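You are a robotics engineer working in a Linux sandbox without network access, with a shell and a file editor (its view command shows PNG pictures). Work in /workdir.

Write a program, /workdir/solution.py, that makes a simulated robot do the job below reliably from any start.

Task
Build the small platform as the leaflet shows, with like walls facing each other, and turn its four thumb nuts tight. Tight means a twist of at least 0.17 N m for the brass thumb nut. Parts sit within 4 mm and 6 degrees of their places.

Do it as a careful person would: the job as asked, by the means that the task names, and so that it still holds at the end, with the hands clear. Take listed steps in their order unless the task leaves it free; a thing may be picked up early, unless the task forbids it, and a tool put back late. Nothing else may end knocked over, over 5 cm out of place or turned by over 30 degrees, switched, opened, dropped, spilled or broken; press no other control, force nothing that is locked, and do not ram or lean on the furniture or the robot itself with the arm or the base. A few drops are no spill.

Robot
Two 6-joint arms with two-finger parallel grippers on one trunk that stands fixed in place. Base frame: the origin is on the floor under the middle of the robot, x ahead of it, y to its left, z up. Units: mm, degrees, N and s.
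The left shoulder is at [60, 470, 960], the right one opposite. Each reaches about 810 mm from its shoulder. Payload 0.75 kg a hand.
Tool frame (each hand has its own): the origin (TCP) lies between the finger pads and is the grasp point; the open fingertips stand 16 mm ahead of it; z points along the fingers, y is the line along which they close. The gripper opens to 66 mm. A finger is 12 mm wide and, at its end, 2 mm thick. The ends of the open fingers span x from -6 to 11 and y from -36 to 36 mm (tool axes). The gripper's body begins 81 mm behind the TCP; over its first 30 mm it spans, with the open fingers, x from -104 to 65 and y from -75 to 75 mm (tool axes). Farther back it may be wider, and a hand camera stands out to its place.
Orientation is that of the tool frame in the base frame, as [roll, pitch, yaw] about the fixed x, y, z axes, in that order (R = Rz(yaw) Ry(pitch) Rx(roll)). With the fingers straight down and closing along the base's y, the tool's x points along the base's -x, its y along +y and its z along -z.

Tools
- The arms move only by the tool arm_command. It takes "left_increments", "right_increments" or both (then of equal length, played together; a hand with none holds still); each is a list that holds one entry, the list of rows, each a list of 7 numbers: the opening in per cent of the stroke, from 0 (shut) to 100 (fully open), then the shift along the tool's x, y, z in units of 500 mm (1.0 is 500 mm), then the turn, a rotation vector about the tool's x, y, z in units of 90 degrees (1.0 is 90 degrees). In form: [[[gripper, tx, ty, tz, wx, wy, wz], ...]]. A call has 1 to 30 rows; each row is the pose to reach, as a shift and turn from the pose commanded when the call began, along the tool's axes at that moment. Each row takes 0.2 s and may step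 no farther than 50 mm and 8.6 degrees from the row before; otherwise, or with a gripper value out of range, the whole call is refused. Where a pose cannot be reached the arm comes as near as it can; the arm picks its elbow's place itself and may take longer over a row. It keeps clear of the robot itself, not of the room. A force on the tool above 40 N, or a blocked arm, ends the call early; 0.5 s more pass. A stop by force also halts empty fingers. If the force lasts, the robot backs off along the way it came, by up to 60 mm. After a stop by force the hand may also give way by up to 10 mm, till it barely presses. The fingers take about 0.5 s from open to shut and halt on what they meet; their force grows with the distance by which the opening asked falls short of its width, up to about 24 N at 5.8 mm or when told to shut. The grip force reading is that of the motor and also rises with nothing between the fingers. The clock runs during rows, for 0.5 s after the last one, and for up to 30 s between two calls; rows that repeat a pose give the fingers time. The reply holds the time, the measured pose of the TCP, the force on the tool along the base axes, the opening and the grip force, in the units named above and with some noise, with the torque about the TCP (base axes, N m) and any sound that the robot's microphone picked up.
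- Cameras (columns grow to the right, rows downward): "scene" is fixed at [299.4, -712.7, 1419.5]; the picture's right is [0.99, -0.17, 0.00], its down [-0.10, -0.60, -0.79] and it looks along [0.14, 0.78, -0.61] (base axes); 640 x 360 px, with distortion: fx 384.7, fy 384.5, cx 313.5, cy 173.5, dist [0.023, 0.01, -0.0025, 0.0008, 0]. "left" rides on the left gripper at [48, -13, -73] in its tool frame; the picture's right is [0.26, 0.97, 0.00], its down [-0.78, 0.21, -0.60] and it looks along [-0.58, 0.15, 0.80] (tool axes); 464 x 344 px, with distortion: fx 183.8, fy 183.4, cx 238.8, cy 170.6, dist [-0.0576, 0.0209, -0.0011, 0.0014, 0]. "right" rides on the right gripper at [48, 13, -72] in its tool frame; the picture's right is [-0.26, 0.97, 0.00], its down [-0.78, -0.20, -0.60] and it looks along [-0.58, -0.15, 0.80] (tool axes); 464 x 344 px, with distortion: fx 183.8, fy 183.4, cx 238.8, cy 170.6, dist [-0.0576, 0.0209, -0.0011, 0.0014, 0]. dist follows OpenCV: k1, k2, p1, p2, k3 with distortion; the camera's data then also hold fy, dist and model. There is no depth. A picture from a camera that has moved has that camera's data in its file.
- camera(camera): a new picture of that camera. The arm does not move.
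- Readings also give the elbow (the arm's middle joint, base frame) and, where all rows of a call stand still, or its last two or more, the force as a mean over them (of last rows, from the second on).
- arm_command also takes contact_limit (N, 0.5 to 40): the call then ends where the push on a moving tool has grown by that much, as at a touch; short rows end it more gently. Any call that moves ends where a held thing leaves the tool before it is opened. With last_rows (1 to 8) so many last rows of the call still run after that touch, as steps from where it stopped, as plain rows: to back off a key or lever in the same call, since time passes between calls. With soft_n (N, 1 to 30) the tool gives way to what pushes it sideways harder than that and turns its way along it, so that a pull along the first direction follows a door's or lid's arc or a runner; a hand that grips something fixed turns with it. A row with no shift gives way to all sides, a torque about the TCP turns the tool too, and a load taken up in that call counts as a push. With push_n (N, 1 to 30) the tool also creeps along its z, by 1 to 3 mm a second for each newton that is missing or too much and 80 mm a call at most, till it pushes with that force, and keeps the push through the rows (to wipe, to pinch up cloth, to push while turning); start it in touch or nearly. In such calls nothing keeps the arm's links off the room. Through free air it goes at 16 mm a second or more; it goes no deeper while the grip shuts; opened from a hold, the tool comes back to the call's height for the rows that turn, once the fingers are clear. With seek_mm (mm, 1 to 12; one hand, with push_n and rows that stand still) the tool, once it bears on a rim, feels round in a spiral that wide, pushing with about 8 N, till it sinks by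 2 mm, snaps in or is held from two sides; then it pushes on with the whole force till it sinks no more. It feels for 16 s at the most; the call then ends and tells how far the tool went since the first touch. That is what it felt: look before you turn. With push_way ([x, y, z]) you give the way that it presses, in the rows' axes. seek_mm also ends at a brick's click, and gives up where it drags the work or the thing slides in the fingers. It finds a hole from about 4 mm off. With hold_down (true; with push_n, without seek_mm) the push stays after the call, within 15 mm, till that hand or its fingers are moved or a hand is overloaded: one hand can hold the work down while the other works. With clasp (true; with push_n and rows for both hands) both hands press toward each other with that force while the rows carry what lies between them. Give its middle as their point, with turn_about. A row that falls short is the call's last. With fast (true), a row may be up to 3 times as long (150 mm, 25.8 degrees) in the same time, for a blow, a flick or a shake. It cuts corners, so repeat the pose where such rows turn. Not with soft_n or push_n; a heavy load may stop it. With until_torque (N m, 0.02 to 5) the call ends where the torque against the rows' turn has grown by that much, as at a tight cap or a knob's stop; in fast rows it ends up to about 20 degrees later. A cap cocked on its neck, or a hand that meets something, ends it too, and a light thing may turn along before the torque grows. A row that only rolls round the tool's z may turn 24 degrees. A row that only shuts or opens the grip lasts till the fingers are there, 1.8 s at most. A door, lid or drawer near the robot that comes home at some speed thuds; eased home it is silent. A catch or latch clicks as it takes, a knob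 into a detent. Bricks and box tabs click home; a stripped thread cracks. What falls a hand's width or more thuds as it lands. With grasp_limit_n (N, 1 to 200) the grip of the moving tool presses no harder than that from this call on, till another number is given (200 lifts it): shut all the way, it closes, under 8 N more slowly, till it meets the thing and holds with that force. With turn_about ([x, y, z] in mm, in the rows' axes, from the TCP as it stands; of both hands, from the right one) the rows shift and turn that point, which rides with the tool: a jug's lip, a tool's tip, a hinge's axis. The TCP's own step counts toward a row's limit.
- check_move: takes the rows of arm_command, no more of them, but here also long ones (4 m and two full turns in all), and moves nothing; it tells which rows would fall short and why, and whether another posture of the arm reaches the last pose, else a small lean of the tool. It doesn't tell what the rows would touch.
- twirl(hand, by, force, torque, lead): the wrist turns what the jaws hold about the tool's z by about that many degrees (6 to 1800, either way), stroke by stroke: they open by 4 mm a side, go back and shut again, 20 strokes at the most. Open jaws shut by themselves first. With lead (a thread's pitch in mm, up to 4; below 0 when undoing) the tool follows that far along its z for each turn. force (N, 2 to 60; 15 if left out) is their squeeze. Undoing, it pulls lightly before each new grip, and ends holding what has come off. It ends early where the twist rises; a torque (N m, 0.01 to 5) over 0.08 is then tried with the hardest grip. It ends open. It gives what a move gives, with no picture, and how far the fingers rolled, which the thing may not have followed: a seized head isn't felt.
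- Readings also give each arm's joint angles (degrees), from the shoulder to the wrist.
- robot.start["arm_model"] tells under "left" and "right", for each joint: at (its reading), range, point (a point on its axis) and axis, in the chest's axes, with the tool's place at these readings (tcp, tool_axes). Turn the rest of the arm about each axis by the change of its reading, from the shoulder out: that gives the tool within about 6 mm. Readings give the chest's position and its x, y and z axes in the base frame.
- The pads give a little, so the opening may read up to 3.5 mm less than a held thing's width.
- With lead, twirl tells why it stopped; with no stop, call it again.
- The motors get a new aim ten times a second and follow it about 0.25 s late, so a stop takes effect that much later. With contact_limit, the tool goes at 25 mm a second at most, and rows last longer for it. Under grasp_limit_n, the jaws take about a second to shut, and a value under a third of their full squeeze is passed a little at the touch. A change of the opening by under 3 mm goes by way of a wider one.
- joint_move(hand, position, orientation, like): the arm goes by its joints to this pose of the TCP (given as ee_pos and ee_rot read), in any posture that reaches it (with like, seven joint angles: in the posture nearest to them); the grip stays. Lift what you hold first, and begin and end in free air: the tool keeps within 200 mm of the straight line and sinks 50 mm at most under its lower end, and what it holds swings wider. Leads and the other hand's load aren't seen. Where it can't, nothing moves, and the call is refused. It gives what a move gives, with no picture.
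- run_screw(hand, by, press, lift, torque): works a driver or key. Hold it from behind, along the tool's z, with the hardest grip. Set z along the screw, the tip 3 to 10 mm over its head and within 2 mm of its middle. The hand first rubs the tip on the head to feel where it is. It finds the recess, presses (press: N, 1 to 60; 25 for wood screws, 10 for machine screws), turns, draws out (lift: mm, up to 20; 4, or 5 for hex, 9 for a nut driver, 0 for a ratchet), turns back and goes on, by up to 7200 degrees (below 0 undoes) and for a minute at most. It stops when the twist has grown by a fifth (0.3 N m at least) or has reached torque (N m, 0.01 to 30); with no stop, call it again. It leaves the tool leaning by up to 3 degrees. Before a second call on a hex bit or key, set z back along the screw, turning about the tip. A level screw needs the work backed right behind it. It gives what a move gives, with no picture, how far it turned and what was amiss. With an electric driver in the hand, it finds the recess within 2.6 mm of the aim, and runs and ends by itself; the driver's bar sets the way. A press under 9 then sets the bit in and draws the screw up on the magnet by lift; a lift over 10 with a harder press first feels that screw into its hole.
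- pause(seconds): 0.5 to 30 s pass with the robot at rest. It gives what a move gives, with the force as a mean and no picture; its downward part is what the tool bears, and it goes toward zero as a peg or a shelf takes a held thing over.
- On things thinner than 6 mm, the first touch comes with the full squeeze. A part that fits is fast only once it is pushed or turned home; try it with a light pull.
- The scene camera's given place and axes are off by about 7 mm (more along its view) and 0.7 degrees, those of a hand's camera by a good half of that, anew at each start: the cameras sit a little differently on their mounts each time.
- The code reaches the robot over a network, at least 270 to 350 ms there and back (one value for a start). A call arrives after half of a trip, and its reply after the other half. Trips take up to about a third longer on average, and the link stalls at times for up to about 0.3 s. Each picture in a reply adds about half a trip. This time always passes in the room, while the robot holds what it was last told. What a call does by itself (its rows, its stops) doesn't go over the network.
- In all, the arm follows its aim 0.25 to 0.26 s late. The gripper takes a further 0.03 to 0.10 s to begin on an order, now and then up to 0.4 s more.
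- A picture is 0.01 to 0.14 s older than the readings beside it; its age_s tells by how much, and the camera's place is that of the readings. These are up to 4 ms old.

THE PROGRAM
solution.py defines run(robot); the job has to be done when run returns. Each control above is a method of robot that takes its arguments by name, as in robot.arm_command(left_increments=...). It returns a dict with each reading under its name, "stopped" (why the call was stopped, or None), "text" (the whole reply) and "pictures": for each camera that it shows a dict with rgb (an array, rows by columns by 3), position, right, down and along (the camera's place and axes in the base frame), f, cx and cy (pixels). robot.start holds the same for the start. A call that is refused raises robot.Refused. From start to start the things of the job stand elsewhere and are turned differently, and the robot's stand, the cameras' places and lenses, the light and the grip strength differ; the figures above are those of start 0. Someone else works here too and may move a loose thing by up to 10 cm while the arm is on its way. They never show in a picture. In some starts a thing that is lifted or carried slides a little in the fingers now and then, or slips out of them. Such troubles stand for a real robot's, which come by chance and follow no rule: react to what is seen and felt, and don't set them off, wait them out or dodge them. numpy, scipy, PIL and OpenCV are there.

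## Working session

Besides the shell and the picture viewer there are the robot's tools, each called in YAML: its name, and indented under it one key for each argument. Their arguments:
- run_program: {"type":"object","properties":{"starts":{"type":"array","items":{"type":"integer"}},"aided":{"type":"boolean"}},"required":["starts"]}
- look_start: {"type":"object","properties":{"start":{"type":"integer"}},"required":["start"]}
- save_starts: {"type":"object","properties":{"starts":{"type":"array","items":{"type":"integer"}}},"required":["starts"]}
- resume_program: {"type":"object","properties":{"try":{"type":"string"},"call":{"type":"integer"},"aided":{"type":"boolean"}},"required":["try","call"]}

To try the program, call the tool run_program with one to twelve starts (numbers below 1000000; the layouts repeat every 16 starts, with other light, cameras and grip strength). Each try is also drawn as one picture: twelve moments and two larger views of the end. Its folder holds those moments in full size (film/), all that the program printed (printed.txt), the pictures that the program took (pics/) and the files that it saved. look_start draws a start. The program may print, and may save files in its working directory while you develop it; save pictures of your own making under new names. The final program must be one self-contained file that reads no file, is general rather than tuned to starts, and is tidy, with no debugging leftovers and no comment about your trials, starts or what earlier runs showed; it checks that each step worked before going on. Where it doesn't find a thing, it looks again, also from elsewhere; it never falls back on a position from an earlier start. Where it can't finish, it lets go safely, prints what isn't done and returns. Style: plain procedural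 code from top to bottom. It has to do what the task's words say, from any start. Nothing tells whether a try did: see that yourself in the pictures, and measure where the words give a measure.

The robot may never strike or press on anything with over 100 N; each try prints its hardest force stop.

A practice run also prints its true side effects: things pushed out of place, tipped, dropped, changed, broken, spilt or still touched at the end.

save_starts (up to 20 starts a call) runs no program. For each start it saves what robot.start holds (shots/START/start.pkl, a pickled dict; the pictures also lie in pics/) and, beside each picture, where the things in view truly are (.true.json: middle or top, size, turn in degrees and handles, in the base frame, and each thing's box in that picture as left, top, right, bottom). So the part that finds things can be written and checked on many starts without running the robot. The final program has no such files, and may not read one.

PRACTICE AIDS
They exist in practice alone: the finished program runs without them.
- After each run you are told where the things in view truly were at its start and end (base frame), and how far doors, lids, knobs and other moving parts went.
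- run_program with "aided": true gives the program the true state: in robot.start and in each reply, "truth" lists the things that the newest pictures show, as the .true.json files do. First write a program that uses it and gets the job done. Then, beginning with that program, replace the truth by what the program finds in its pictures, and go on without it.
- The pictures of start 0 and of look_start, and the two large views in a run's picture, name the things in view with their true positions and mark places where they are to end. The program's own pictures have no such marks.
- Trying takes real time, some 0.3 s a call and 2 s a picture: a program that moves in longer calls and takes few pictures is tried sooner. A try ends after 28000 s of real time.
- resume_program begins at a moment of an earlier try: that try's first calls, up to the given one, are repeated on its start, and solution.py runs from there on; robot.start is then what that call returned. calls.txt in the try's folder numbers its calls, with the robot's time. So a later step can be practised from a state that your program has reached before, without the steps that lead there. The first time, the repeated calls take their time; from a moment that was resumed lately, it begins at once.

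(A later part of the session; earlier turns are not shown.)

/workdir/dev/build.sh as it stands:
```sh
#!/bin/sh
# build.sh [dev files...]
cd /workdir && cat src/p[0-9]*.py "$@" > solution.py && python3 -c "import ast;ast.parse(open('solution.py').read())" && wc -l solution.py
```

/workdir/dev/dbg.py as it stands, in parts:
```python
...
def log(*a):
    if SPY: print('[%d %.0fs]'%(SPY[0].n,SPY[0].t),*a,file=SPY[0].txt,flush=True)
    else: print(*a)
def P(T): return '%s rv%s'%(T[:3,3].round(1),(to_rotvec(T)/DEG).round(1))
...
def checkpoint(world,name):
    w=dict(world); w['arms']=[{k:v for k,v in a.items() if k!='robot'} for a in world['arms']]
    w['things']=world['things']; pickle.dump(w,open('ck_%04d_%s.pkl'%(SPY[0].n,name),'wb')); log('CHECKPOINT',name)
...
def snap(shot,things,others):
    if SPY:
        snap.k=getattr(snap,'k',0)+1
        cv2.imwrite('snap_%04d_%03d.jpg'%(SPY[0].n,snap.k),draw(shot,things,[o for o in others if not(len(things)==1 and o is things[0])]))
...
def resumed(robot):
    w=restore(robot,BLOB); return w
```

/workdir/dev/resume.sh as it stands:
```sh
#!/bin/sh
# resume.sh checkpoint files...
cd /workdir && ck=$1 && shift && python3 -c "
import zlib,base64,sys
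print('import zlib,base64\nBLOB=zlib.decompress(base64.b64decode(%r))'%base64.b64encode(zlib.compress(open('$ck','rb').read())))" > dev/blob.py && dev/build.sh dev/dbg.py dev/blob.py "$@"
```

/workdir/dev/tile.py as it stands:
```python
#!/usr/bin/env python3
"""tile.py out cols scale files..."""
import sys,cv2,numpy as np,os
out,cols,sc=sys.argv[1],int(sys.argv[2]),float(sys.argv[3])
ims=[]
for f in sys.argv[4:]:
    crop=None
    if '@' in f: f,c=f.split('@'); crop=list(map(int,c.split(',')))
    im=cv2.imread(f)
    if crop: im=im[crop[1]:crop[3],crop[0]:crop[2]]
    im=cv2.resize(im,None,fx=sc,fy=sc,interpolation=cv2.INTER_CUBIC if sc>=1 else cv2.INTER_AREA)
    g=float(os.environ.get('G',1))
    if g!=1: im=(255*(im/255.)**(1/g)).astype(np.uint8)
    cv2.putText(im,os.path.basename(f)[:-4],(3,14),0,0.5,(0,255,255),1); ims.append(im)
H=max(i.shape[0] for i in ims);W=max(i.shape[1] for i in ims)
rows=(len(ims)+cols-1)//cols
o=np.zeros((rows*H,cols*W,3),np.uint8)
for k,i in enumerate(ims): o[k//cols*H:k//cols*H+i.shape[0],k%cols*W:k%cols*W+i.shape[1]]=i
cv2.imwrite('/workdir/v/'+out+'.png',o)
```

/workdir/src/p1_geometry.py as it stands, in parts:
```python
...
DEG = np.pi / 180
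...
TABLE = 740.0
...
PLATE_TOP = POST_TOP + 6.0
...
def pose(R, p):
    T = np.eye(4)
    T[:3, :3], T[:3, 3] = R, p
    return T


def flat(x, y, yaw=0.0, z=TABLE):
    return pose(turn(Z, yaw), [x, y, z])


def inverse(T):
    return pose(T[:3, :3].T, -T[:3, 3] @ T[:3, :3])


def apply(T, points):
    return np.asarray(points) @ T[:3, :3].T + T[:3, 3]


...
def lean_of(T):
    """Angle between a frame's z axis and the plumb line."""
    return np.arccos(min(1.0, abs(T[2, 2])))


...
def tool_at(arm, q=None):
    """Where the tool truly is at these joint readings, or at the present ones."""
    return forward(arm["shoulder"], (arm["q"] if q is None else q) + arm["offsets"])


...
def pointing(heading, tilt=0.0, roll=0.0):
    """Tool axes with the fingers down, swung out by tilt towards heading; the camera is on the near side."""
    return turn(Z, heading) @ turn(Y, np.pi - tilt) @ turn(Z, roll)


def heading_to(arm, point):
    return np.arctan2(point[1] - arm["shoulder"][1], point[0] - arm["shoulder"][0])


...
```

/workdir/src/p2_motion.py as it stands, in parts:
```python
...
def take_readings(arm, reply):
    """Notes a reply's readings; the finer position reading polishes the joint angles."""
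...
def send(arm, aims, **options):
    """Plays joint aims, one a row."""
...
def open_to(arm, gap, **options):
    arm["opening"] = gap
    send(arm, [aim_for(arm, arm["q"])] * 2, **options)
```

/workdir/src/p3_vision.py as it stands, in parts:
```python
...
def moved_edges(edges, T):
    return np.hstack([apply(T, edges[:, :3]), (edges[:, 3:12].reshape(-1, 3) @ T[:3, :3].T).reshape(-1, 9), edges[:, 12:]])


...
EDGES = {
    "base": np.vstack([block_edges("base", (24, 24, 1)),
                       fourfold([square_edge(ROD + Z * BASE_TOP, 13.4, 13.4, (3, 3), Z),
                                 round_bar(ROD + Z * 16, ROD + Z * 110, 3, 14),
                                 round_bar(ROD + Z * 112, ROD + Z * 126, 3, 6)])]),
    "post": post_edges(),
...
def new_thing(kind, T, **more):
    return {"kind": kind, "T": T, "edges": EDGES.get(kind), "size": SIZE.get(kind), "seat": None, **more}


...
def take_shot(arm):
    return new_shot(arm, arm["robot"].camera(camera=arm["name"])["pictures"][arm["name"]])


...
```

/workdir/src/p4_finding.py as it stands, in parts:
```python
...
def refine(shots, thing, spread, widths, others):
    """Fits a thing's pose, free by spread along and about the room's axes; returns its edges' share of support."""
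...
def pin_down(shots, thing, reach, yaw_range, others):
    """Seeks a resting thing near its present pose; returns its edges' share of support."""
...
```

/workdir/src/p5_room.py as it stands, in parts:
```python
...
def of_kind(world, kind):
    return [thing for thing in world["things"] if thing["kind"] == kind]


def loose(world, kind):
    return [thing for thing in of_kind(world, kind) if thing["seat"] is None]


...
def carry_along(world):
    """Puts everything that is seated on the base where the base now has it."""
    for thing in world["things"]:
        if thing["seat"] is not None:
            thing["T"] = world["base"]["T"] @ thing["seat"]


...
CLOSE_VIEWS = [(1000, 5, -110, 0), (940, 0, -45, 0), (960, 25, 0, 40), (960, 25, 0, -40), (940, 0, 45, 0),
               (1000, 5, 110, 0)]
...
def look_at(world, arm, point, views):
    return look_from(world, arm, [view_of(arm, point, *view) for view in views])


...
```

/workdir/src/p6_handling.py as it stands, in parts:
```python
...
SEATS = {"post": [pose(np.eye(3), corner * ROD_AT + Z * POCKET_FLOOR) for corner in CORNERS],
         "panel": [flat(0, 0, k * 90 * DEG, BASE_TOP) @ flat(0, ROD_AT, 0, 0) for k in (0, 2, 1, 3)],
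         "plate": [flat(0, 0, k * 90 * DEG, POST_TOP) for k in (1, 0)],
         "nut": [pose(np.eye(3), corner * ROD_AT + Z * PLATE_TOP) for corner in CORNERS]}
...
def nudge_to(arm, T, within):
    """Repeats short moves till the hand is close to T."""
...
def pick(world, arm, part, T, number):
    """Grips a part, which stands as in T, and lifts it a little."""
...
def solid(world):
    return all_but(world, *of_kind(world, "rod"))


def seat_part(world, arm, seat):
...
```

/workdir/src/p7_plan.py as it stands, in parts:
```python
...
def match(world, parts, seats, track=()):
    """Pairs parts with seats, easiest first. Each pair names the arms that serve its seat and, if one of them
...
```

```bash
cd /workdir; R=runs/016_start9; cat $R/log.txt | cut -c1-200; python3 dev/tile.py a 4 0.45 $(ls $R/snap_*.jpg | head -12) $(ls $R/snap_*.jpg | tail -1)
```

```text
[283 525s] [387.  62. 740.] rv[ 0.   0.  15.1] [([385.0, 66.0, 805.0], 105.0, 0)]
[295 550s] left all 0.6342766765963206 [385.1  67.2 740. ] rv[ 0.   0.  15.2]
[295 550s]  again 0.6492255421824499 [385.   67.1 740. ] rv[ 0.   0.  15.1]
[295 550s]    one 0.7068954576620737 [386.2  66.6 740. ] rv[ 0.   0.  15.1]
[295 550s]    one 0.5907894680040564 [385.4  67.1 740. ] rv[ 0.   0.  15.2]
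[295 550s]    one 0.6924143653172954 [385.   67.4 740. ] rv[ 0.   0.  15.1]
[295 550s]    one 0.6720534579247849 [384.6  67.3 740. ] rv[ 0.  0. 15.]
[295 550s]    one 0.6493604896192086 [384.7  67.  740. ] rv[ 0.   0.  15.2]
[295 550s]    one 0.7072085890151496 [384.6  67.  740. ] rv[ 0.  0. 15.]
[295 550s]  again 0.7129165579972593 [385.   67.5 740. ] rv[ 0.   0.  15.1]
[295 550s]    one 0.7762755432687303 [386.8  66.6 740. ] rv[ 0.   0.  15.3]
[295 550s]    one 0.672966933811971 [384.9  67.2 740. ] rv[ 0.   0.  15.3]
[295 550s]    one 0.6859259053073655 [385.5  67.9 740. ] rv[ 0.   0.  15.2]
[295 550s]    one 0.7791900417845246 [384.5  67.6 740. ] rv[ 0.   0.  15.1]
[295 550s]    one 0.7715402168650417 [384.3  67.2 740. ] rv[ 0.   0.  15.3]
[295 550s]    one 0.7867568621249281 [385.   67.9 740. ] rv[ 0.   0.  14.9]
[308 582s] right all 0.7209880343749113 [385.5  67.4 740. ] rv[ 0.   0.  15.1]
[308 582s]  again 0.7189129398429466 [385.4  67.3 740. ] rv[ 0.   0.  15.1]
[308 582s]    one 0.7293641515764883 [385.  67. 740.] rv[ 0.  0. 15.]
[308 582s]    one 0.7295943185289104 [385.7  67.3 740. ] rv[ 0.   0.  15.1]
[308 582s]    one 0.745198735464149 [385.3  67.3 740. ] rv[ 0.  0. 15.]
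[308 582s]    one 0.7574329197667641 [385.8  67.6 740. ] rv[ 0.   0.  15.1]
[308 582s]    one 0.6456709765902687 [385.5  67.2 740. ] rv[ 0.   0.  15.2]
[308 582s]    one 0.7407366966423763 [385.4  67.3 740. ] rv[ 0.   0.  15.2]
[308 582s]  again 0.7902570401593633 [385.2  67.4 740. ] rv[ 0.   0.  15.1]
[308 582s]    one 0.8168664336743975 [385.2  66.8 740. ] rv[ 0.   0.  15.1]
[308 582s]    one 0.841153332493779 [385.2  67.5 740. ] rv[ 0.   0.  15.1]
[308 582s]    one 0.772874579253759 [385.3  67.5 740. ] rv[ 0.  0. 15.]
[308 582s]    one 0.7841885871232579 [385.4  67.9 740. ] rv[ 0.   0.  15.3]
[308 582s]    one 0.8107980945484319 [385.1  67.6 740. ] rv[ 0.   0.  15.1]
[308 582s]    one 0.8216678259484688 [385.3  66.9 740. ] rv[ 0.   0.  15.3]
[308 582s] 7.350138717449264
[310 588s] pick plate right 20 [ 344.4 -337.3  756. ] rv[0.  0.  8.8] 0.76 [ 0.7 -0.9  0. ] rv[ 0.  0. -0.]
[312 593s]   shut 27.6 [-0.74  0.62  1.12]
[314 595s]   grip 0.9 [ 0.6  0.6 -2.1] rv[-0.3  0.5 -0.2] gap 27.6
[314 595s] CHECKPOINT held
[316 601s]   grip 0.96 [-0.1  0.1 -0. ] rv[ 0.2 -0.   0.1] gap 27.6
[316 601s]   base 0.0 [0. 0. 0.] rv[0. 0. 0.]
[318 605s]   nudge [ 0.32 -0.99 -0.79]
[319 607s]   touch -3.5334592866603316 [1.41 0.14] [1.9 2.8 0.1]
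[320 607s]   grip 0.95 [0.  0.1 0. ] rv[0. 0. 0.] gap 27.6
[321 609s]   down 4 2.36130422411361 [-0.51 -0.51] [-0.9 -1.2 -0.9]
[322 611s]   down -4 1.3306615277081164 [0.18 0.85] [ 0.  -0.3  4. ]
[323 611s]   grip 0.95 [ 0.  -0.  -0.1] rv[-0.4  0.2  0. ] gap 27.6
[323 611s]   end 1.4446437810270254
[326 615s]   seated 0.3823654693805556 [6.9 3.  0. ] rv[ 0.   0.  -2.2]
[327 615s] [([385.0, 66.0, 805.0], 105.0, 0), ([385.0, 67.0, 853.0], 15.0, 0)]
[327 615s] CHECKPOINT plate
[327 615s] END cpu 4
```

View /workdir/v/a.png

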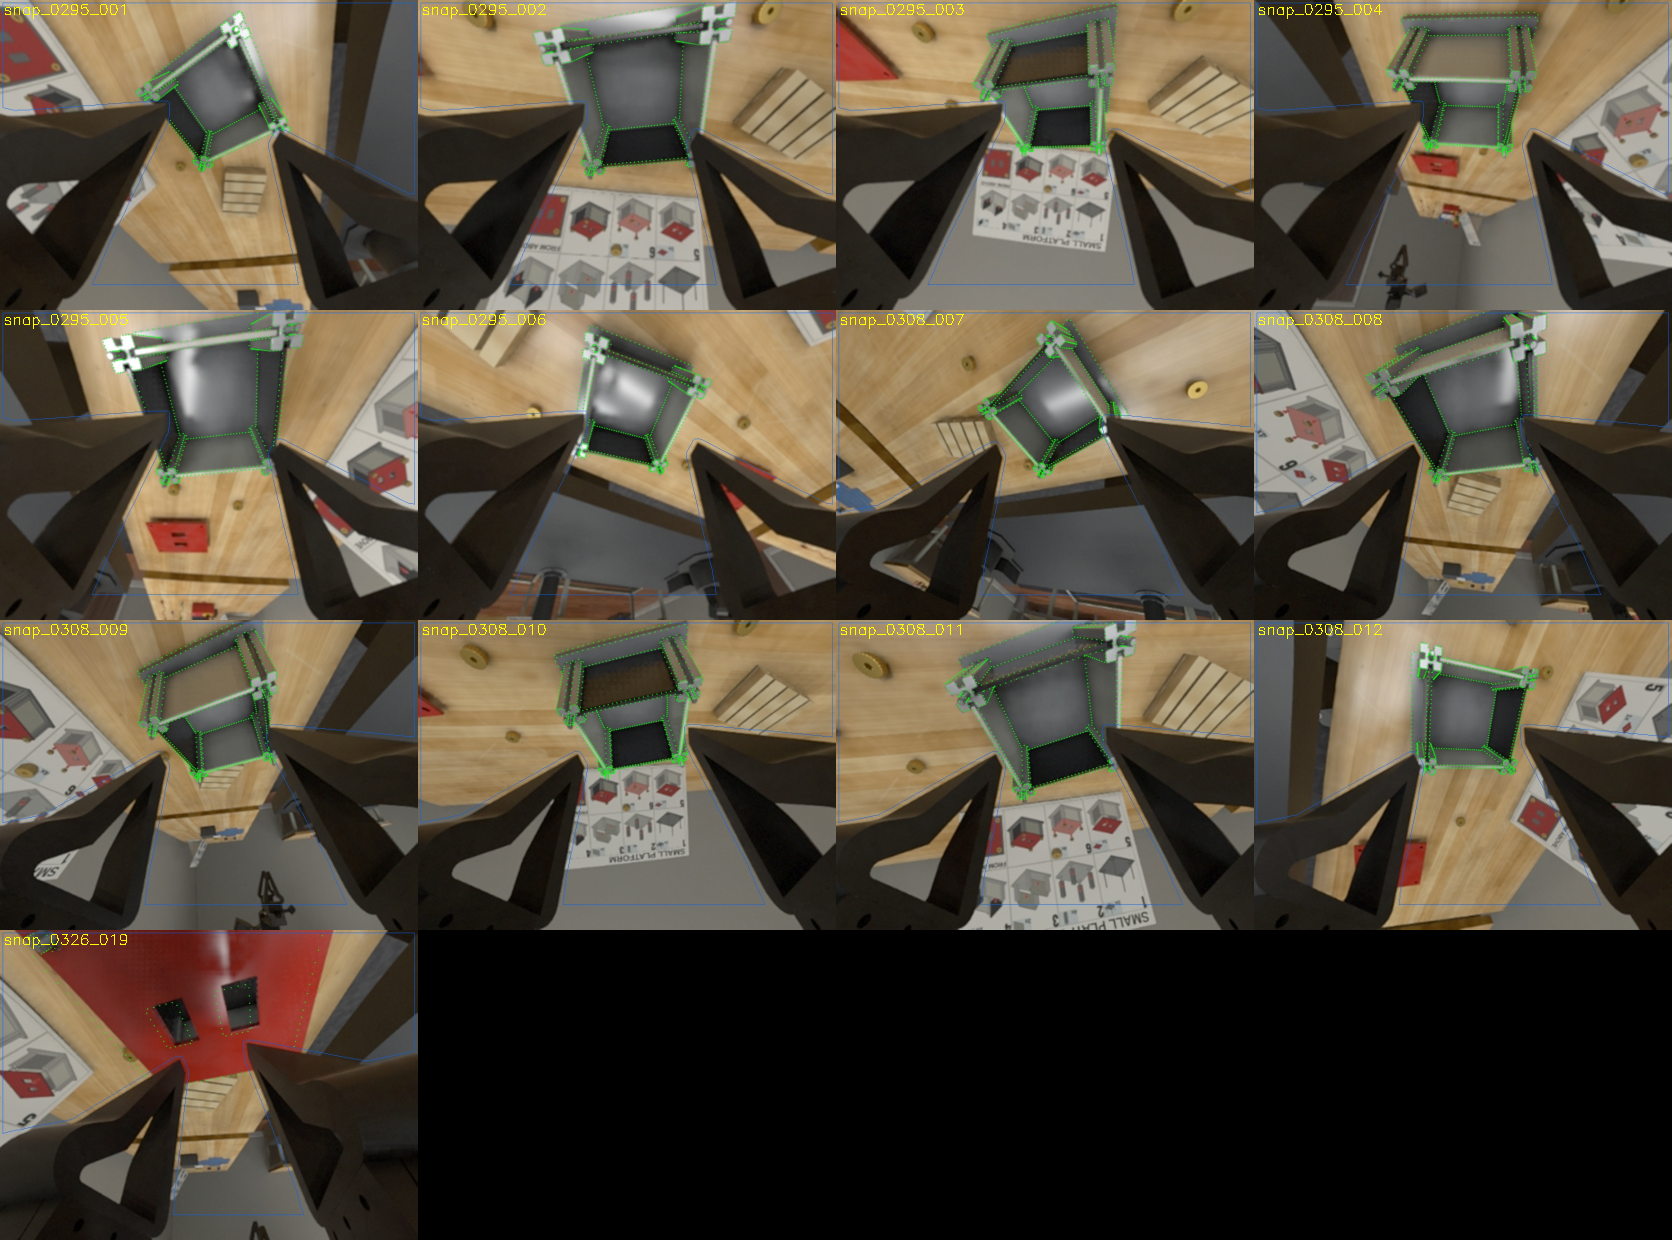

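```bash
cd /workdir; cat > dev/xa.py <<'E'
def assembly(world):
    parts=[moved_edges(t['edges'],t['seat']) for t in world['things'] if t['seat'] is not None and t['kind']!='rod']
    return new_thing('base',world['base']['T'],edges=np.vstack([EDGES['base']]+parts))
def locate(world,arm,views=CLOSE_VIEWS[2:4]):
    base=world['base']; shots=look_at(world,arm,base['T'][:3,3]+Z*60,views)
    whole=assembly(world)
    log(arm['name'],'all',pin_down(shots,whole,12,5*DEG,solid(world)),P(whole['T'])); base['T']=whole['T']; carry_along(world)
    log(' base',refine(shots,base,[1,1,0,0,0,.5*DEG],(1,.7),solid(world)),P(base['T'])); carry_along(world)
    for s in shots: snap(s,[assembly(world)],solid(world))
def full_truth(robot,name):
    robot.camera(camera='scene'); return [t for t in robot.truth if name in t['name']]
E
cat > dev/x8.py <<'E'
def main(robot):
    world=resumed(robot); robot.n=327; base=world['base']; L,R=world['arms']
    locate(world,L)
    p=match(world,loose(world,'nut'),SEATS['nut'])[0]; log(p['cost'])
    arm=p['arm']; seat=p['seat']; part=p['part']
    pick(world,arm,part,p['from'],p['grasp'])
    world['seat']=seat
    checkpoint(world,'held')
    seat_part(world,arm,seat)
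    log([t for t in robot.truth if 'nut' in t['name'] and t['centre'][2]>800])
    checkpoint(world,'touch')
    for by in (360,720,1800,1800,1800):
        r=robot.twirl(hand=arm['name'],by=by,lead=1.0,force=15,torque=0.22); take_readings(arm,r)
        log('twirl',by,P(tool_at(arm)),arm['q']/DEG,arm['gap'],arm['force'],arm['torque'])
        s=take_shot(arm); snap(s,[base],solid(world))
        log([t for t in robot.truth if t['centre'][2]>800 and ('nut' in t['name'] or 'base' in t['name'])])
        if r['stopped']: break
E
dev/resume.sh runs/016_start9/ck_0327_plate.pkl dev/xa.py dev/x8.py
```

```text
1374 solution.py
```

resume_program:
  try: "016_start9"
  call: 327
  aided: true

```text
start 9: the program ran to its end; ended at 716 s after 23 calls; force stops 0; side effects: kit top is still touched; kit nut is still touched; picture: runs/017_start9/film.png
truly, at the start (base frame, mm): platform base middle [386.0, 65.0, 805.0], turned 106.0 degrees; slotted post middle [557.0, -198.0, 790.0], turned 131.0 degrees; slotted post middle [519.0, -90.0, 790.0], turned -142.0 degrees; slotted post middle [434.0, -76.0, 790.0], turned 82.0 degrees; slotted post middle [405.0, -122.0, 790.0], turned 176.0 degrees; white wall panel middle [414.0, 397.0, 795.0], turned -18.0 degrees; black wall panel middle [402.0, 359.0, 795.0], turned -18.0 degrees; black wall panel middle [377.0, 283.0, 795.0], turned -18.0 degrees; white wall panel middle [390.0, 321.0, 795.0], turned -18.0 degrees; top plate middle [345.0, -339.0, 759.0], turned -81.0 degrees; brass thumb nut middle [271.0, 208.0, 748.0], turned -91.0 degrees; brass thumb nut middle [526.0, 212.0, 748.0], turned 154.0 degrees; brass thumb nut middle [480.0, -177.0, 748.0], turned 92.0 degrees; brass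 thumb nut middle [327.0, -146.0, 748.0], turned -57.0 degrees; panel rack middle [396.0, 340.0, 755.0], turned -108.0 degrees; leaflet middle [726.0, 55.0, 873.0], turned -89.0 degrees
truly, at the end (base frame, mm): platform base middle [385.0, 66.0, 805.0], turned 105.0 degrees; slotted post middle [338.0, -17.0, 800.0], turned -166.0 degrees; slotted post middle [303.0, 113.0, 800.0], turned -75.0 degrees; slotted post middle [433.0, 149.0, 800.0], turned -165.0 degrees; white wall panel middle [369.0, 131.0, 801.0], turned 15.0 degrees; white wall panel middle [404.0, 0.0, 801.0], turned 15.0 degrees; top plate middle [387.0, 66.0, 853.0], turned 15.0 degrees; brass thumb nut middle [271.0, 208.0, 748.0], turned -91.0 degrees; brass thumb nut middle [302.0, 113.0, 870.0], turned -41.0 degrees; brass thumb nut middle [480.0, -177.0, 748.0], turned 92.0 degrees; brass thumb nut middle [327.0, -146.0, 748.0], turned -57.0 degrees; panel rack middle [396.0, 340.0, 755.0], turned -108.0 degrees; plate rest middle [345.0, -339.0, 748.0], turned -81.0 degrees; leaflet middle [726.0, 55.0, 873.0], turned -89.0 degrees
```

```bash
cd /workdir; R=runs/017_start9; cat $R/log.txt | cut -c1-600; python3 dev/tile.py a 4 0.45 $(ls $R/snap_*.jpg | head -12)
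```

```text
[332 631s] left all 0.7777200455146951 [384.7  68.1 740. ] rv[ 0.   0.  15.3]
[332 631s]  base 0.7756880981699459 [385.   67.7 740. ] rv[ 0.   0.  15.4]
[332 631s] 3.9009898252550657
[334 638s] pick nut left 0 [526.7 213.6 740. ] rv[0. 0. 0.] 0.64 [0.  0.1 0. ] rv[0. 0. 0.]
[336 642s]   nudge [ 1.88 -0.24  2.5 ]
[337 644s]   nudge [-1.24  0.5   1.19]
[338 645s]   nudge [ 1.58 -0.02  1.29]
[339 646s]   nudge [-0.94  0.92  0.7 ]
[340 648s]   shut 22.7 [-1.54  2.05  0.85]
[342 650s]   grip 0.69 [ 1.5  1.4 -3.3] rv[0.1 0.2 0. ] gap 22.7
[342 650s] CHECKPOINT held
[344 654s]   grip 0.81 [ 0.3  0.2 -0.6] rv[-0.   1.8  0. ] gap 22.7
[344 654s]   base 0.86 [-0.2  0.5  0. ] rv[ 0.  0. -0.]
[346 659s]   touch 0.9236142039743527 [ 1.36 -0.15] [ 0.7  1.1 10.7]
[347 665s]   wiggle -5.1835727370208815 [-0.53 -0.25] [ 2.5 -5.  -1.9]
[348 665s]   grip 0.87 [-0.5  0.3  0.2] rv[ 0.1  5.9 -0. ] gap 22.4
[348 665s] [{'name': 'brass thumb nut', 'centre': [303.0, 113.0, 871.0], 'size': [24.0, 24.0, 16.0], 'yaw': 116.0, 'tilt': 6, 'foot_top_z': [862.0, 881.0]}]
[348 665s] CHECKPOINT touch
[349 716s] STOPPED twirl the grip shut on nothing
[349 716s] TEXT fingers rolled: 160.0
[349 716s] TEXT strokes: 2
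[349 716s] TEXT stopped: the grip shut on nothing
[349 716s] twirl 360 [300.8 114.  871.7] rv[ 84.7 157.8   2.1] [-56.71  22.45  96.41   2.    61.28   3.2 ] 23.5 [-1.7  3.3  2. ] [-0.11  0.1  -0.1 ]
[350 716s] [{'name': 'platform base', 'centre': [385.0, 66.0, 805.0], 'size': [180.0, 180.0, 129.0], 'yaw': 105.0, 'tilt': 0, 'foot_top_z': [740.0, 869.0]}, {'name': 'brass thumb nut', 'centre': [302.0, 113.0, 870.0], 'size': [24.0, 24.0, 16.0], 'yaw': -41.0, 'tilt': 0, 'foot_top_z': [862.0, 878.0]}]
[350 716s] END cpu 2
```

View /workdir/v/a.png

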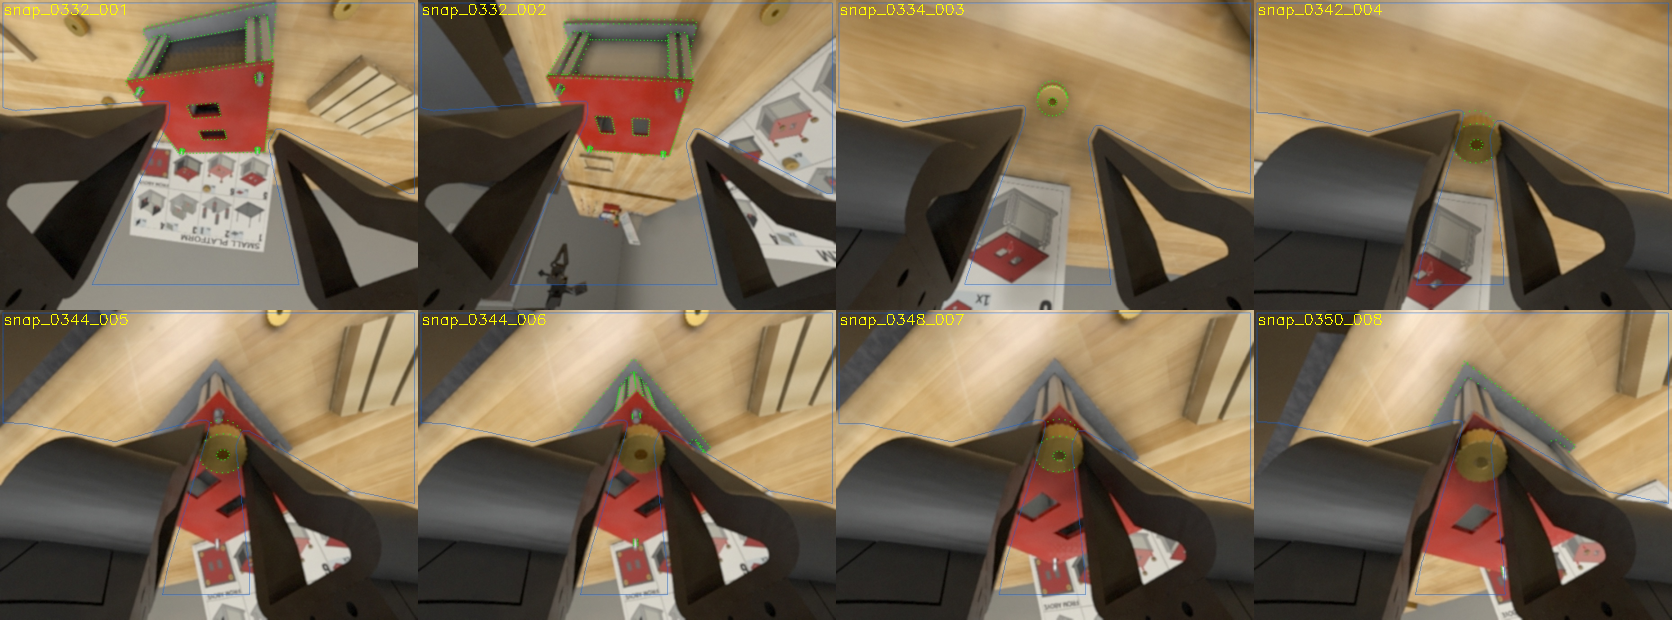

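```bash
cd /workdir
cat > dev/x8.py <<'E'
def roll_to(arm,angle,step,**options):
    aim=arm['aim']; n=1+int(abs(angle-aim[5])/step)
    try: send(arm,[aim+np.eye(6)[5]*d for d in np.linspace(0,angle-aim[5],n+1)[1:]],**options)
    except Trouble as e: log('stop',e); return False
    return True
def main(robot):
    world=resumed(robot); robot.n=348; base=world['base']; arm,R=world['arms']
    nut=arm['held']; arm['held']=None; nut['T']=flat(*nut['T'][:2,3],0,nut['T'][2,3])
    def see():
        s=take_shot(arm); sup=refine([s],nut,[1.5,1.5,1.5,0,0,0],(3,2,1.2,.8),[]); snap(s,[nut],[])
        log('   nut',round(sup,2),nut['T'][:3,3],'tool',tool_at(arm)[:3,3],round(lean_of(tool_at(arm))/DEG,1),[(t['centre'],t['yaw'],t['tilt']) for t in robot.truth if t['centre'][2]>800 and ('nut' in t['name'] or 'base' in t['name'])])
    open_to(arm,34)
    for k in range(12):
        roll_to(arm,-160*DEG,23*DEG); log('back',arm['q'][5]/DEG,arm['torque'],arm['force']); see()
        T=tool_at(arm); goal=pose(pointing(heading_to(arm,nut['T'][:3,3]),0,-160*DEG+arm['offsets'][5]),np.r_[nut['T'][:2,3],TABLE+PLATE_TOP+16+4])
        nudge_to(arm,goal,2.2)
        open_to(arm,0,grasp_limit_n=9); log('shut',arm['gap'],robot.last['left_grip_force'])
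        roll_to(arm,160*DEG,23*DEG); log('fwd',arm['q'][5]/DEG,arm['torque'],arm['force'],arm['gap']); see()
        tq=arm['torque'][2]
        open_to(arm,34)
        checkpoint(world,'stroke')
E
dev/resume.sh runs/017_start9/ck_0348_touch.pkl dev/xa.py dev/x8.py
```

```text
1378 solution.py
```

resume_program:
  try: "017_start9"
  call: 348
  aided: true

```text
start 9: the program ran to its end; ended at 820 s after 87 calls; force stops 0; side effects: kit nut is still touched; picture: runs/018_start9/film.png
truly, at the start (base frame, mm): platform base middle [386.0, 65.0, 805.0], turned 106.0 degrees; slotted post middle [557.0, -198.0, 790.0], turned 131.0 degrees; slotted post middle [519.0, -90.0, 790.0], turned -142.0 degrees; slotted post middle [434.0, -76.0, 790.0], turned 82.0 degrees; slotted post middle [405.0, -122.0, 790.0], turned 176.0 degrees; white wall panel middle [414.0, 397.0, 795.0], turned -18.0 degrees; black wall panel middle [402.0, 359.0, 795.0], turned -18.0 degrees; black wall panel middle [377.0, 283.0, 795.0], turned -18.0 degrees; white wall panel middle [390.0, 321.0, 795.0], turned -18.0 degrees; top plate middle [345.0, -339.0, 759.0], turned -81.0 degrees; brass thumb nut middle [271.0, 208.0, 748.0], turned -91.0 degrees; brass thumb nut middle [526.0, 212.0, 748.0], turned 154.0 degrees; brass thumb nut middle [480.0, -177.0, 748.0], turned 92.0 degrees; brass thumb nut middle [327.0, -146.0, 748.0], turned -57.0 degrees; panel rack middle [396.0, 340.0, 755.0], turned -108.0 degrees; leaflet middle [726.0, 55.0, 873.0], turned -89.0 degrees
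truly, at the end (base frame, mm): platform base middle [378.0, 75.0, 805.0], turned 89.0 degrees; slotted post middle [310.0, 8.0, 800.0], turned 179.0 degrees; slotted post middle [446.0, 142.0, 800.0], turned 180.0 degrees; top plate middle [378.0, 76.0, 853.0], turned -1.0 degrees; brass thumb nut middle [311.0, 144.0, 864.0], turned 85.0 degrees; brass thumb nut middle [480.0, -177.0, 748.0], turned 92.0 degrees; brass thumb nut middle [327.0, -146.0, 748.0], turned -57.0 degrees; panel rack middle [396.0, 340.0, 755.0], turned -108.0 degrees; plate rest middle [345.0, -339.0, 748.0], turned -81.0 degrees; leaflet middle [726.0, 55.0, 873.0], turned -89.0 degrees
```

```bash
cd /workdir; R=runs/018_start9; cat $R/log.txt | grep -v CHECKP | cut -c1-200
```

```text
[350 669s] back -159.1 [ 0.07  0.01 -0.03] [ 0.3 -1.1 -0.4]
[351 669s]    nut 0.8 [301.19 115.2  862.53] tool [301.71 114.77 880.5 ] 1.8 [([385.0, 66.0, 805.0], 105.0, 0), ([302.0, 113.0, 870.0], 116.0, 0)]
[352 671s]   nudge [0.6  1.35 0.02]
[353 673s] shut 22.9 9.2
[354 676s] fwd 159.3 [-0.02 -0.04  0.05] [ 1.  -0.2  0.7] 22.9
[355 676s]    nut 0.72 [301.98 115.43 862.14] tool [301.21 115.72 876.32] 0.3 [([385.0, 66.0, 805.0], 105.0, 0), ([302.0, 113.0, 869.0], 165.0, 0)]
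[357 682s] back -159.5 [-0.03  0.02 -0.04] [ 1.2 -2.6 -0.6]
[358 682s]    nut 0.76 [301.56 114.4  862.27] tool [301.73 115.22 876.53] 0.1 [([385.0, 66.0, 805.0], 105.0, 0), ([302.0, 113.0, 869.0], 165.0, 0)]
[359 684s] shut 23.7 8.7
[360 688s] fwd 159.2 [-0.06 -0.03  0.05] [0. 0. 1.] 23.5
[361 688s]    nut 0.73 [301.57 115.45 861.38] tool [301.12 115.62 876.82] 0.1 [([385.0, 66.0, 805.0], 105.0, 0), ([302.0, 113.0, 868.0], -152.0, 0)]
[363 693s] back -159.2 [-0.05 -0.01 -0.05] [ 1.7 -0.7 -0.6]
[364 693s]    nut 0.8 [301.37 115.02 861.23] tool [301.93 115.82 876.82] 0.1 [([385.0, 66.0, 805.0], 105.0, 0), ([302.0, 113.0, 868.0], -152.0, 0)]
[365 695s] shut 23.2 5.0
[366 699s] fwd 159.4 [ 0.05 -0.03  0.03] [ 0.4 -1.9  0.5] 22.7
[367 699s]    nut 0.7 [301.75 115.54 860.54] tool [301.42 115.62 876.93] 0.0 [([385.0, 66.0, 805.0], 105.0, 0), ([302.0, 113.0, 867.0], -106.0, 0)]
[369 704s] back -159.0 [-0.04  0.03 -0.07] [ 0.5 -0.9 -1.1]
[370 704s]    nut 0.77 [301.48 115.12 860.5 ] tool [301.31 115.92 877.12] 0.1 [([385.0, 66.0, 805.0], 105.0, 0), ([302.0, 113.0, 867.0], -106.0, 0)]
[371 706s] shut 23.6 5.8
[372 710s] fwd 159.5 [-0.01 -0.04  0.06] [ 0.1 -1.3  0.2] 23.6
[373 710s]    nut 0.7 [301.57 115.5  859.55] tool [301.12 115.72 877.02] 0.1 [([385.0, 66.0, 805.0], 105.0, 0), ([302.0, 113.0, 866.0], -64.0, 0)]
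[375 715s] back -159.1 [-0.05  0.   -0.01] [-0.2  1.6 -0.7]
[376 715s]    nut 0.78 [301.28 115.1  859.3 ] tool [301.02 116.22 877.22] 0.1 [([385.0, 66.0, 805.0], 105.0, 0), ([302.0, 113.0, 866.0], -64.0, 0)]
[377 717s] shut 23.4 5.9
[378 721s] fwd 159.6 [0.1  0.08 0.11] [ 0.4 -0.3  2.4] 23.1
[379 721s]    nut 0.76 [301.82 116.06 858.94] tool [300.21 116.82 877.32] 0.4 [([385.0, 66.0, 805.0], 105.0, 0), ([302.0, 114.0, 866.0], -15.0, 0)]
[381 726s] back -159.2 [-0.05 -0.02 -0.06] [ 1.  -0.5  0.8]
[382 726s]    nut 0.74 [301.2  115.91 858.58] tool [300.71 117.12 877.41] 0.3 [([385.0, 66.0, 805.0], 105.0, 0), ([302.0, 114.0, 866.0], -15.0, 0)]
[383 728s] shut 23.3 5.1
[384 732s] fwd 159.5 [0.04 0.01 0.08] [ 0.9 -1.4 -0.2] 23.3
[385 732s]    nut 0.64 [301.48 116.46 857.94] tool [300.52 116.83 877.42] 0.2 [([385.0, 66.0, 805.0], 105.0, 0), ([302.0, 114.0, 865.0], 28.0, 0)]
[387 737s] back -159.0 [-0.01 -0.02 -0.04] [-0.5 -1.6 -0.9]
[388 737s]    nut 0.81 [301.01 116.2  857.57] tool [300.72 116.72 877.61] 0.2 [([385.0, 66.0, 805.0], 105.0, 0), ([302.0, 114.0, 865.0], 28.0, 0)]
[389 739s] shut 23.3 3.5
[390 743s] fwd 159.3 [0.05 0.   0.14] [-0.3 -0.4 -0.1] 23.3
[391 743s]    nut 0.74 [301.29 116.45 856.92] tool [300.32 116.84 877.52] 0.2 [([384.0, 66.0, 805.0], 105.0, 0), ([302.0, 114.0, 864.0], 110.0, 0)]
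[393 748s] back -159.0 [-0.04  0.02 -0.05] [ 1.1 -0.9 -0.4]
[394 748s]    nut 0.83 [300.95 116.17 856.85] tool [300.42 117.03 877.82] 0.2 [([384.0, 66.0, 805.0], 105.0, 0), ([302.0, 114.0, 864.0], 110.0, 0)]
[395 750s] shut 23.7 5.2
[396 753s] STOPPED arm_command stopped in row 9 (left hand): the held thing left the tool; the commanded pose is now the measured one
[396 753s] TEXT stopped in row 9 (left hand): the held thing left the tool; the commanded pose is now the measured one
[397 754s] stop the left arm was stopped: stopped in row 9 (left hand): the held thing left the tool; the commanded pose is now the measured one
[397 754s] fwd -9.6 [-0.03  0.    0.02] [-0.3 -0.6 -0.5] 0.0
[398 754s]    nut 0.0 [300.95 116.17 856.85] tool [290.29 118.54 878.39] 1.9 [([389.0, 60.0, 805.0], 106.0, 0), ([305.0, 106.0, 864.0], 102.0, 0)]
[400 758s] back -159.1 [-0.02  0.05 -0.18] [-1.3 -5.6 -0.2]
[401 758s]    nut 0.2 [300.39 115.34 856.38] tool [285.11 112.74 879.2 ] 1.6 [([392.0, 73.0, 805.0], 99.0, 0), ([315.0, 129.0, 864.0], 95.0, 0)]
[402 761s]   nudge [-11.57  -6.54   1.32]
[403 763s]   nudge [-9.1  -7.31  1.03]
[404 765s]   nudge [-8.79 -7.4   0.93]
[405 767s]   nudge [-9.11 -7.17  1.04]
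[406 768s]   nudge [-9.   -7.18  1.04]
[407 770s] shut 17.6 0.0
[408 774s] fwd 159.4 [ 0.02 -0.01  0.06] [ 1.1 -0.6 -0.2] 0.2
[409 774s]    nut 0.43 [298.44 113.01 856.49] tool [292.91 107.84 877.45] 0.7 [([392.0, 73.0, 805.0], 99.0, 0), ([315.0, 129.0, 864.0], 95.0, 0)]
[411 779s] back -159.3 [ 0.06  0.03 -0.03] [ 1.1 -1.4  0.5]
[412 779s]    nut 0.19 [299.04 112.84 856.05] tool [293.32 105.84 879.15] 1.0 [([391.0, 74.0, 805.0], 98.0, 0), ([315.0, 132.0, 864.0], 94.0, 0)]
[413 782s]   nudge [-2.71 -2.34  0.33]
[414 783s]   nudge [-2.8  -2.44  0.33]
[415 785s]   nudge [-2.71 -2.43  0.44]
[416 786s]   nudge [-2.73 -2.44  0.44]
[417 788s]   nudge [-2.73 -2.44  0.44]
[418 789s] shut 22.5 0.0
[419 792s] fwd 159.2 [0.03 0.01 0.03] [ 0.6 -1.5 -0.7] 0.0
[420 792s]    nut 0.17 [299.09 112.78 856.07] tool [297.12 109.93 876.74] 0.4 [([391.0, 74.0, 805.0], 98.0, 0), ([315.0, 132.0, 864.0], 94.0, 0)]
[422 798s] back -159.6 [ 0.03  0.04 -0.03] [ 0.9 -0.7  0.1]
[423 798s]    nut 0.26 [299.51 112.76 856.19] tool [297.01 107.64 878.56] 0.8 [([389.0, 76.0, 805.0], 96.0, 0), ([315.0, 135.0, 864.0], 92.0, 0)]
[424 800s]   nudge [ 0.14  0.8  -0.56]
[425 802s] shut 23.0 0.0
[426 805s] fwd 159.4 [-0.01  0.    0.05] [ 0.8  0.1 -0.1] 0.0
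[427 805s]    nut 0.17 [299.63 112.24 856.13] tool [300.12 112.93 875.45] 0.2 [([389.0, 76.0, 805.0], 96.0, 0), ([315.0, 135.0, 864.0], 92.0, 0)]
[429 811s] back -159.1 [ 0.02 -0.01 -0.05] [0.5 0.  0.5]
[430 811s]    nut 0.24 [300.42 111.95 855.76] tool [303.02 111.72 878.15] 0.5 [([378.0, 75.0, 805.0], 90.0, 0), ([311.0, 143.0, 864.0], 86.0, 0)]
[431 813s]   nudge [-0.43  0.44 -0.86]
[432 814s] shut 22.0 0.0
[433 818s] fwd 159.1 [-0.09  0.    0.03] [-1.5  0.3 -0.3] 0.0
[434 818s]    nut 0.25 [299.18 112.58 856.23] tool [300.54 112.41 875.44] 0.2 [([378.0, 75.0, 805.0], 90.0, 0), ([311.0, 143.0, 864.0], 86.0, 0)]
[435 820s] END cpu 2
```

```bash
cd /workdir
cat >> dev/xa.py <<'E'
def roll_to(arm,angle,step,**options):
    aim=arm['aim']; n=1+int(abs(angle-aim[5])/step)
    try: send(arm,[aim+np.eye(6)[5]*d for d in np.linspace(0,angle-aim[5],n+1)[1:]],**options)
    except Trouble as e: log('stop',e); return False
    return True
E
cat > dev/x8.py <<'E'
def main(robot):
    world=resumed(robot); robot.n=386; base=world['base']; arm,R=world['arms']
    nut=max(of_kind(world,'nut'),key=lambda t:t['T'][2,3])
    def see():
        s=take_shot(arm); sup=refine([s],nut,[1.5,1.5,1.5,0,0,0],(3,2,1.2,.8),[]); snap(s,[nut],[])
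        return apply(inverse(tool_at(arm)),nut['T'][:3,3]),[(t['yaw']) for t in robot.truth if t['centre'][2]>800 and ('nut' in t['name'] or 'base' in t['name'])]
    roll_to(arm,-160*DEG,23*DEG); log(see())
    open_to(arm,0,grasp_limit_n=200); roll_to(arm,60*DEG,23*DEG); log('fwd',arm['q'][5]/DEG,arm['torque'],arm['force'],arm['gap'],see())
    for k in range(4):
        open_to(arm,34); roll_to(arm,-20*DEG,23*DEG); log('back',see())
        goal=pose(pointing(heading_to(arm,nut['T'][:3,3]),0,-20*DEG+arm['offsets'][5]),np.r_[nut['T'][:2,3],TABLE+PLATE_TOP+16+3])
        nudge_to(arm,goal,1.5)
        open_to(arm,0); log('shut',arm['gap'],robot.last['left_grip_force'],see())
        for j in range(14):
            roll_to(arm,arm['aim'][5]+(4 if k==0 else 2)*DEG,23*DEG); log('step %.1f %.1f tq %.2f'%(arm['aim'][5]/DEG,arm['q'][5]/DEG,arm['torque'][2]),arm['force'],arm['gap'],see())
    open_to(arm,34)
E
dev/resume.sh runs/018_start9/ck_0386_stroke.pkl dev/xa.py dev/x8.py
```

```text
1378 solution.py
```

resume_program:
  try: "018_start9"
  call: 386
  aided: true

```text
start 9: the program ran to its end; ended at 866 s after 145 calls; force stops 0; side effects: none; picture: runs/019_start9/film.png
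truly, at the start (base frame, mm): platform base middle [386.0, 65.0, 805.0], turned 106.0 degrees; slotted post middle [557.0, -198.0, 790.0], turned 131.0 degrees; slotted post middle [519.0, -90.0, 790.0], turned -142.0 degrees; slotted post middle [434.0, -76.0, 790.0], turned 82.0 degrees; slotted post middle [405.0, -122.0, 790.0], turned 176.0 degrees; white wall panel middle [414.0, 397.0, 795.0], turned -18.0 degrees; black wall panel middle [402.0, 359.0, 795.0], turned -18.0 degrees; black wall panel middle [377.0, 283.0, 795.0], turned -18.0 degrees; white wall panel middle [390.0, 321.0, 795.0], turned -18.0 degrees; top plate middle [345.0, -339.0, 759.0], turned -81.0 degrees; brass thumb nut middle [271.0, 208.0, 748.0], turned -91.0 degrees; brass thumb nut middle [526.0, 212.0, 748.0], turned 154.0 degrees; brass thumb nut middle [480.0, -177.0, 748.0], turned 92.0 degrees; brass thumb nut middle [327.0, -146.0, 748.0], turned -57.0 degrees; panel rack middle [396.0, 340.0, 755.0], turned -108.0 degrees; leaflet middle [726.0, 55.0, 873.0], turned -89.0 degrees
truly, at the end (base frame, mm): platform base middle [385.0, 67.0, 805.0], turned 104.0 degrees; slotted post middle [336.0, -16.0, 800.0], turned -166.0 degrees; slotted post middle [303.0, 115.0, 800.0], turned -76.0 degrees; slotted post middle [434.0, 149.0, 800.0], turned -165.0 degrees; white wall panel middle [369.0, 132.0, 801.0], turned 14.0 degrees; white wall panel middle [403.0, 1.0, 801.0], turned 14.0 degrees; top plate middle [385.0, 67.0, 853.0], turned 14.0 degrees; brass thumb nut middle [271.0, 208.0, 748.0], turned -91.0 degrees; brass thumb nut middle [302.0, 115.0, 864.0], turned 89.0 degrees; brass thumb nut middle [480.0, -177.0, 748.0], turned 92.0 degrees; brass thumb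 nut middle [327.0, -146.0, 748.0], turned -57.0 degrees; panel rack middle [396.0, 340.0, 755.0], turned -108.0 degrees; plate rest middle [345.0, -339.0, 748.0], turned -81.0 degrees; leaflet middle [726.0, 55.0, 873.0], turned -89.0 degrees
```

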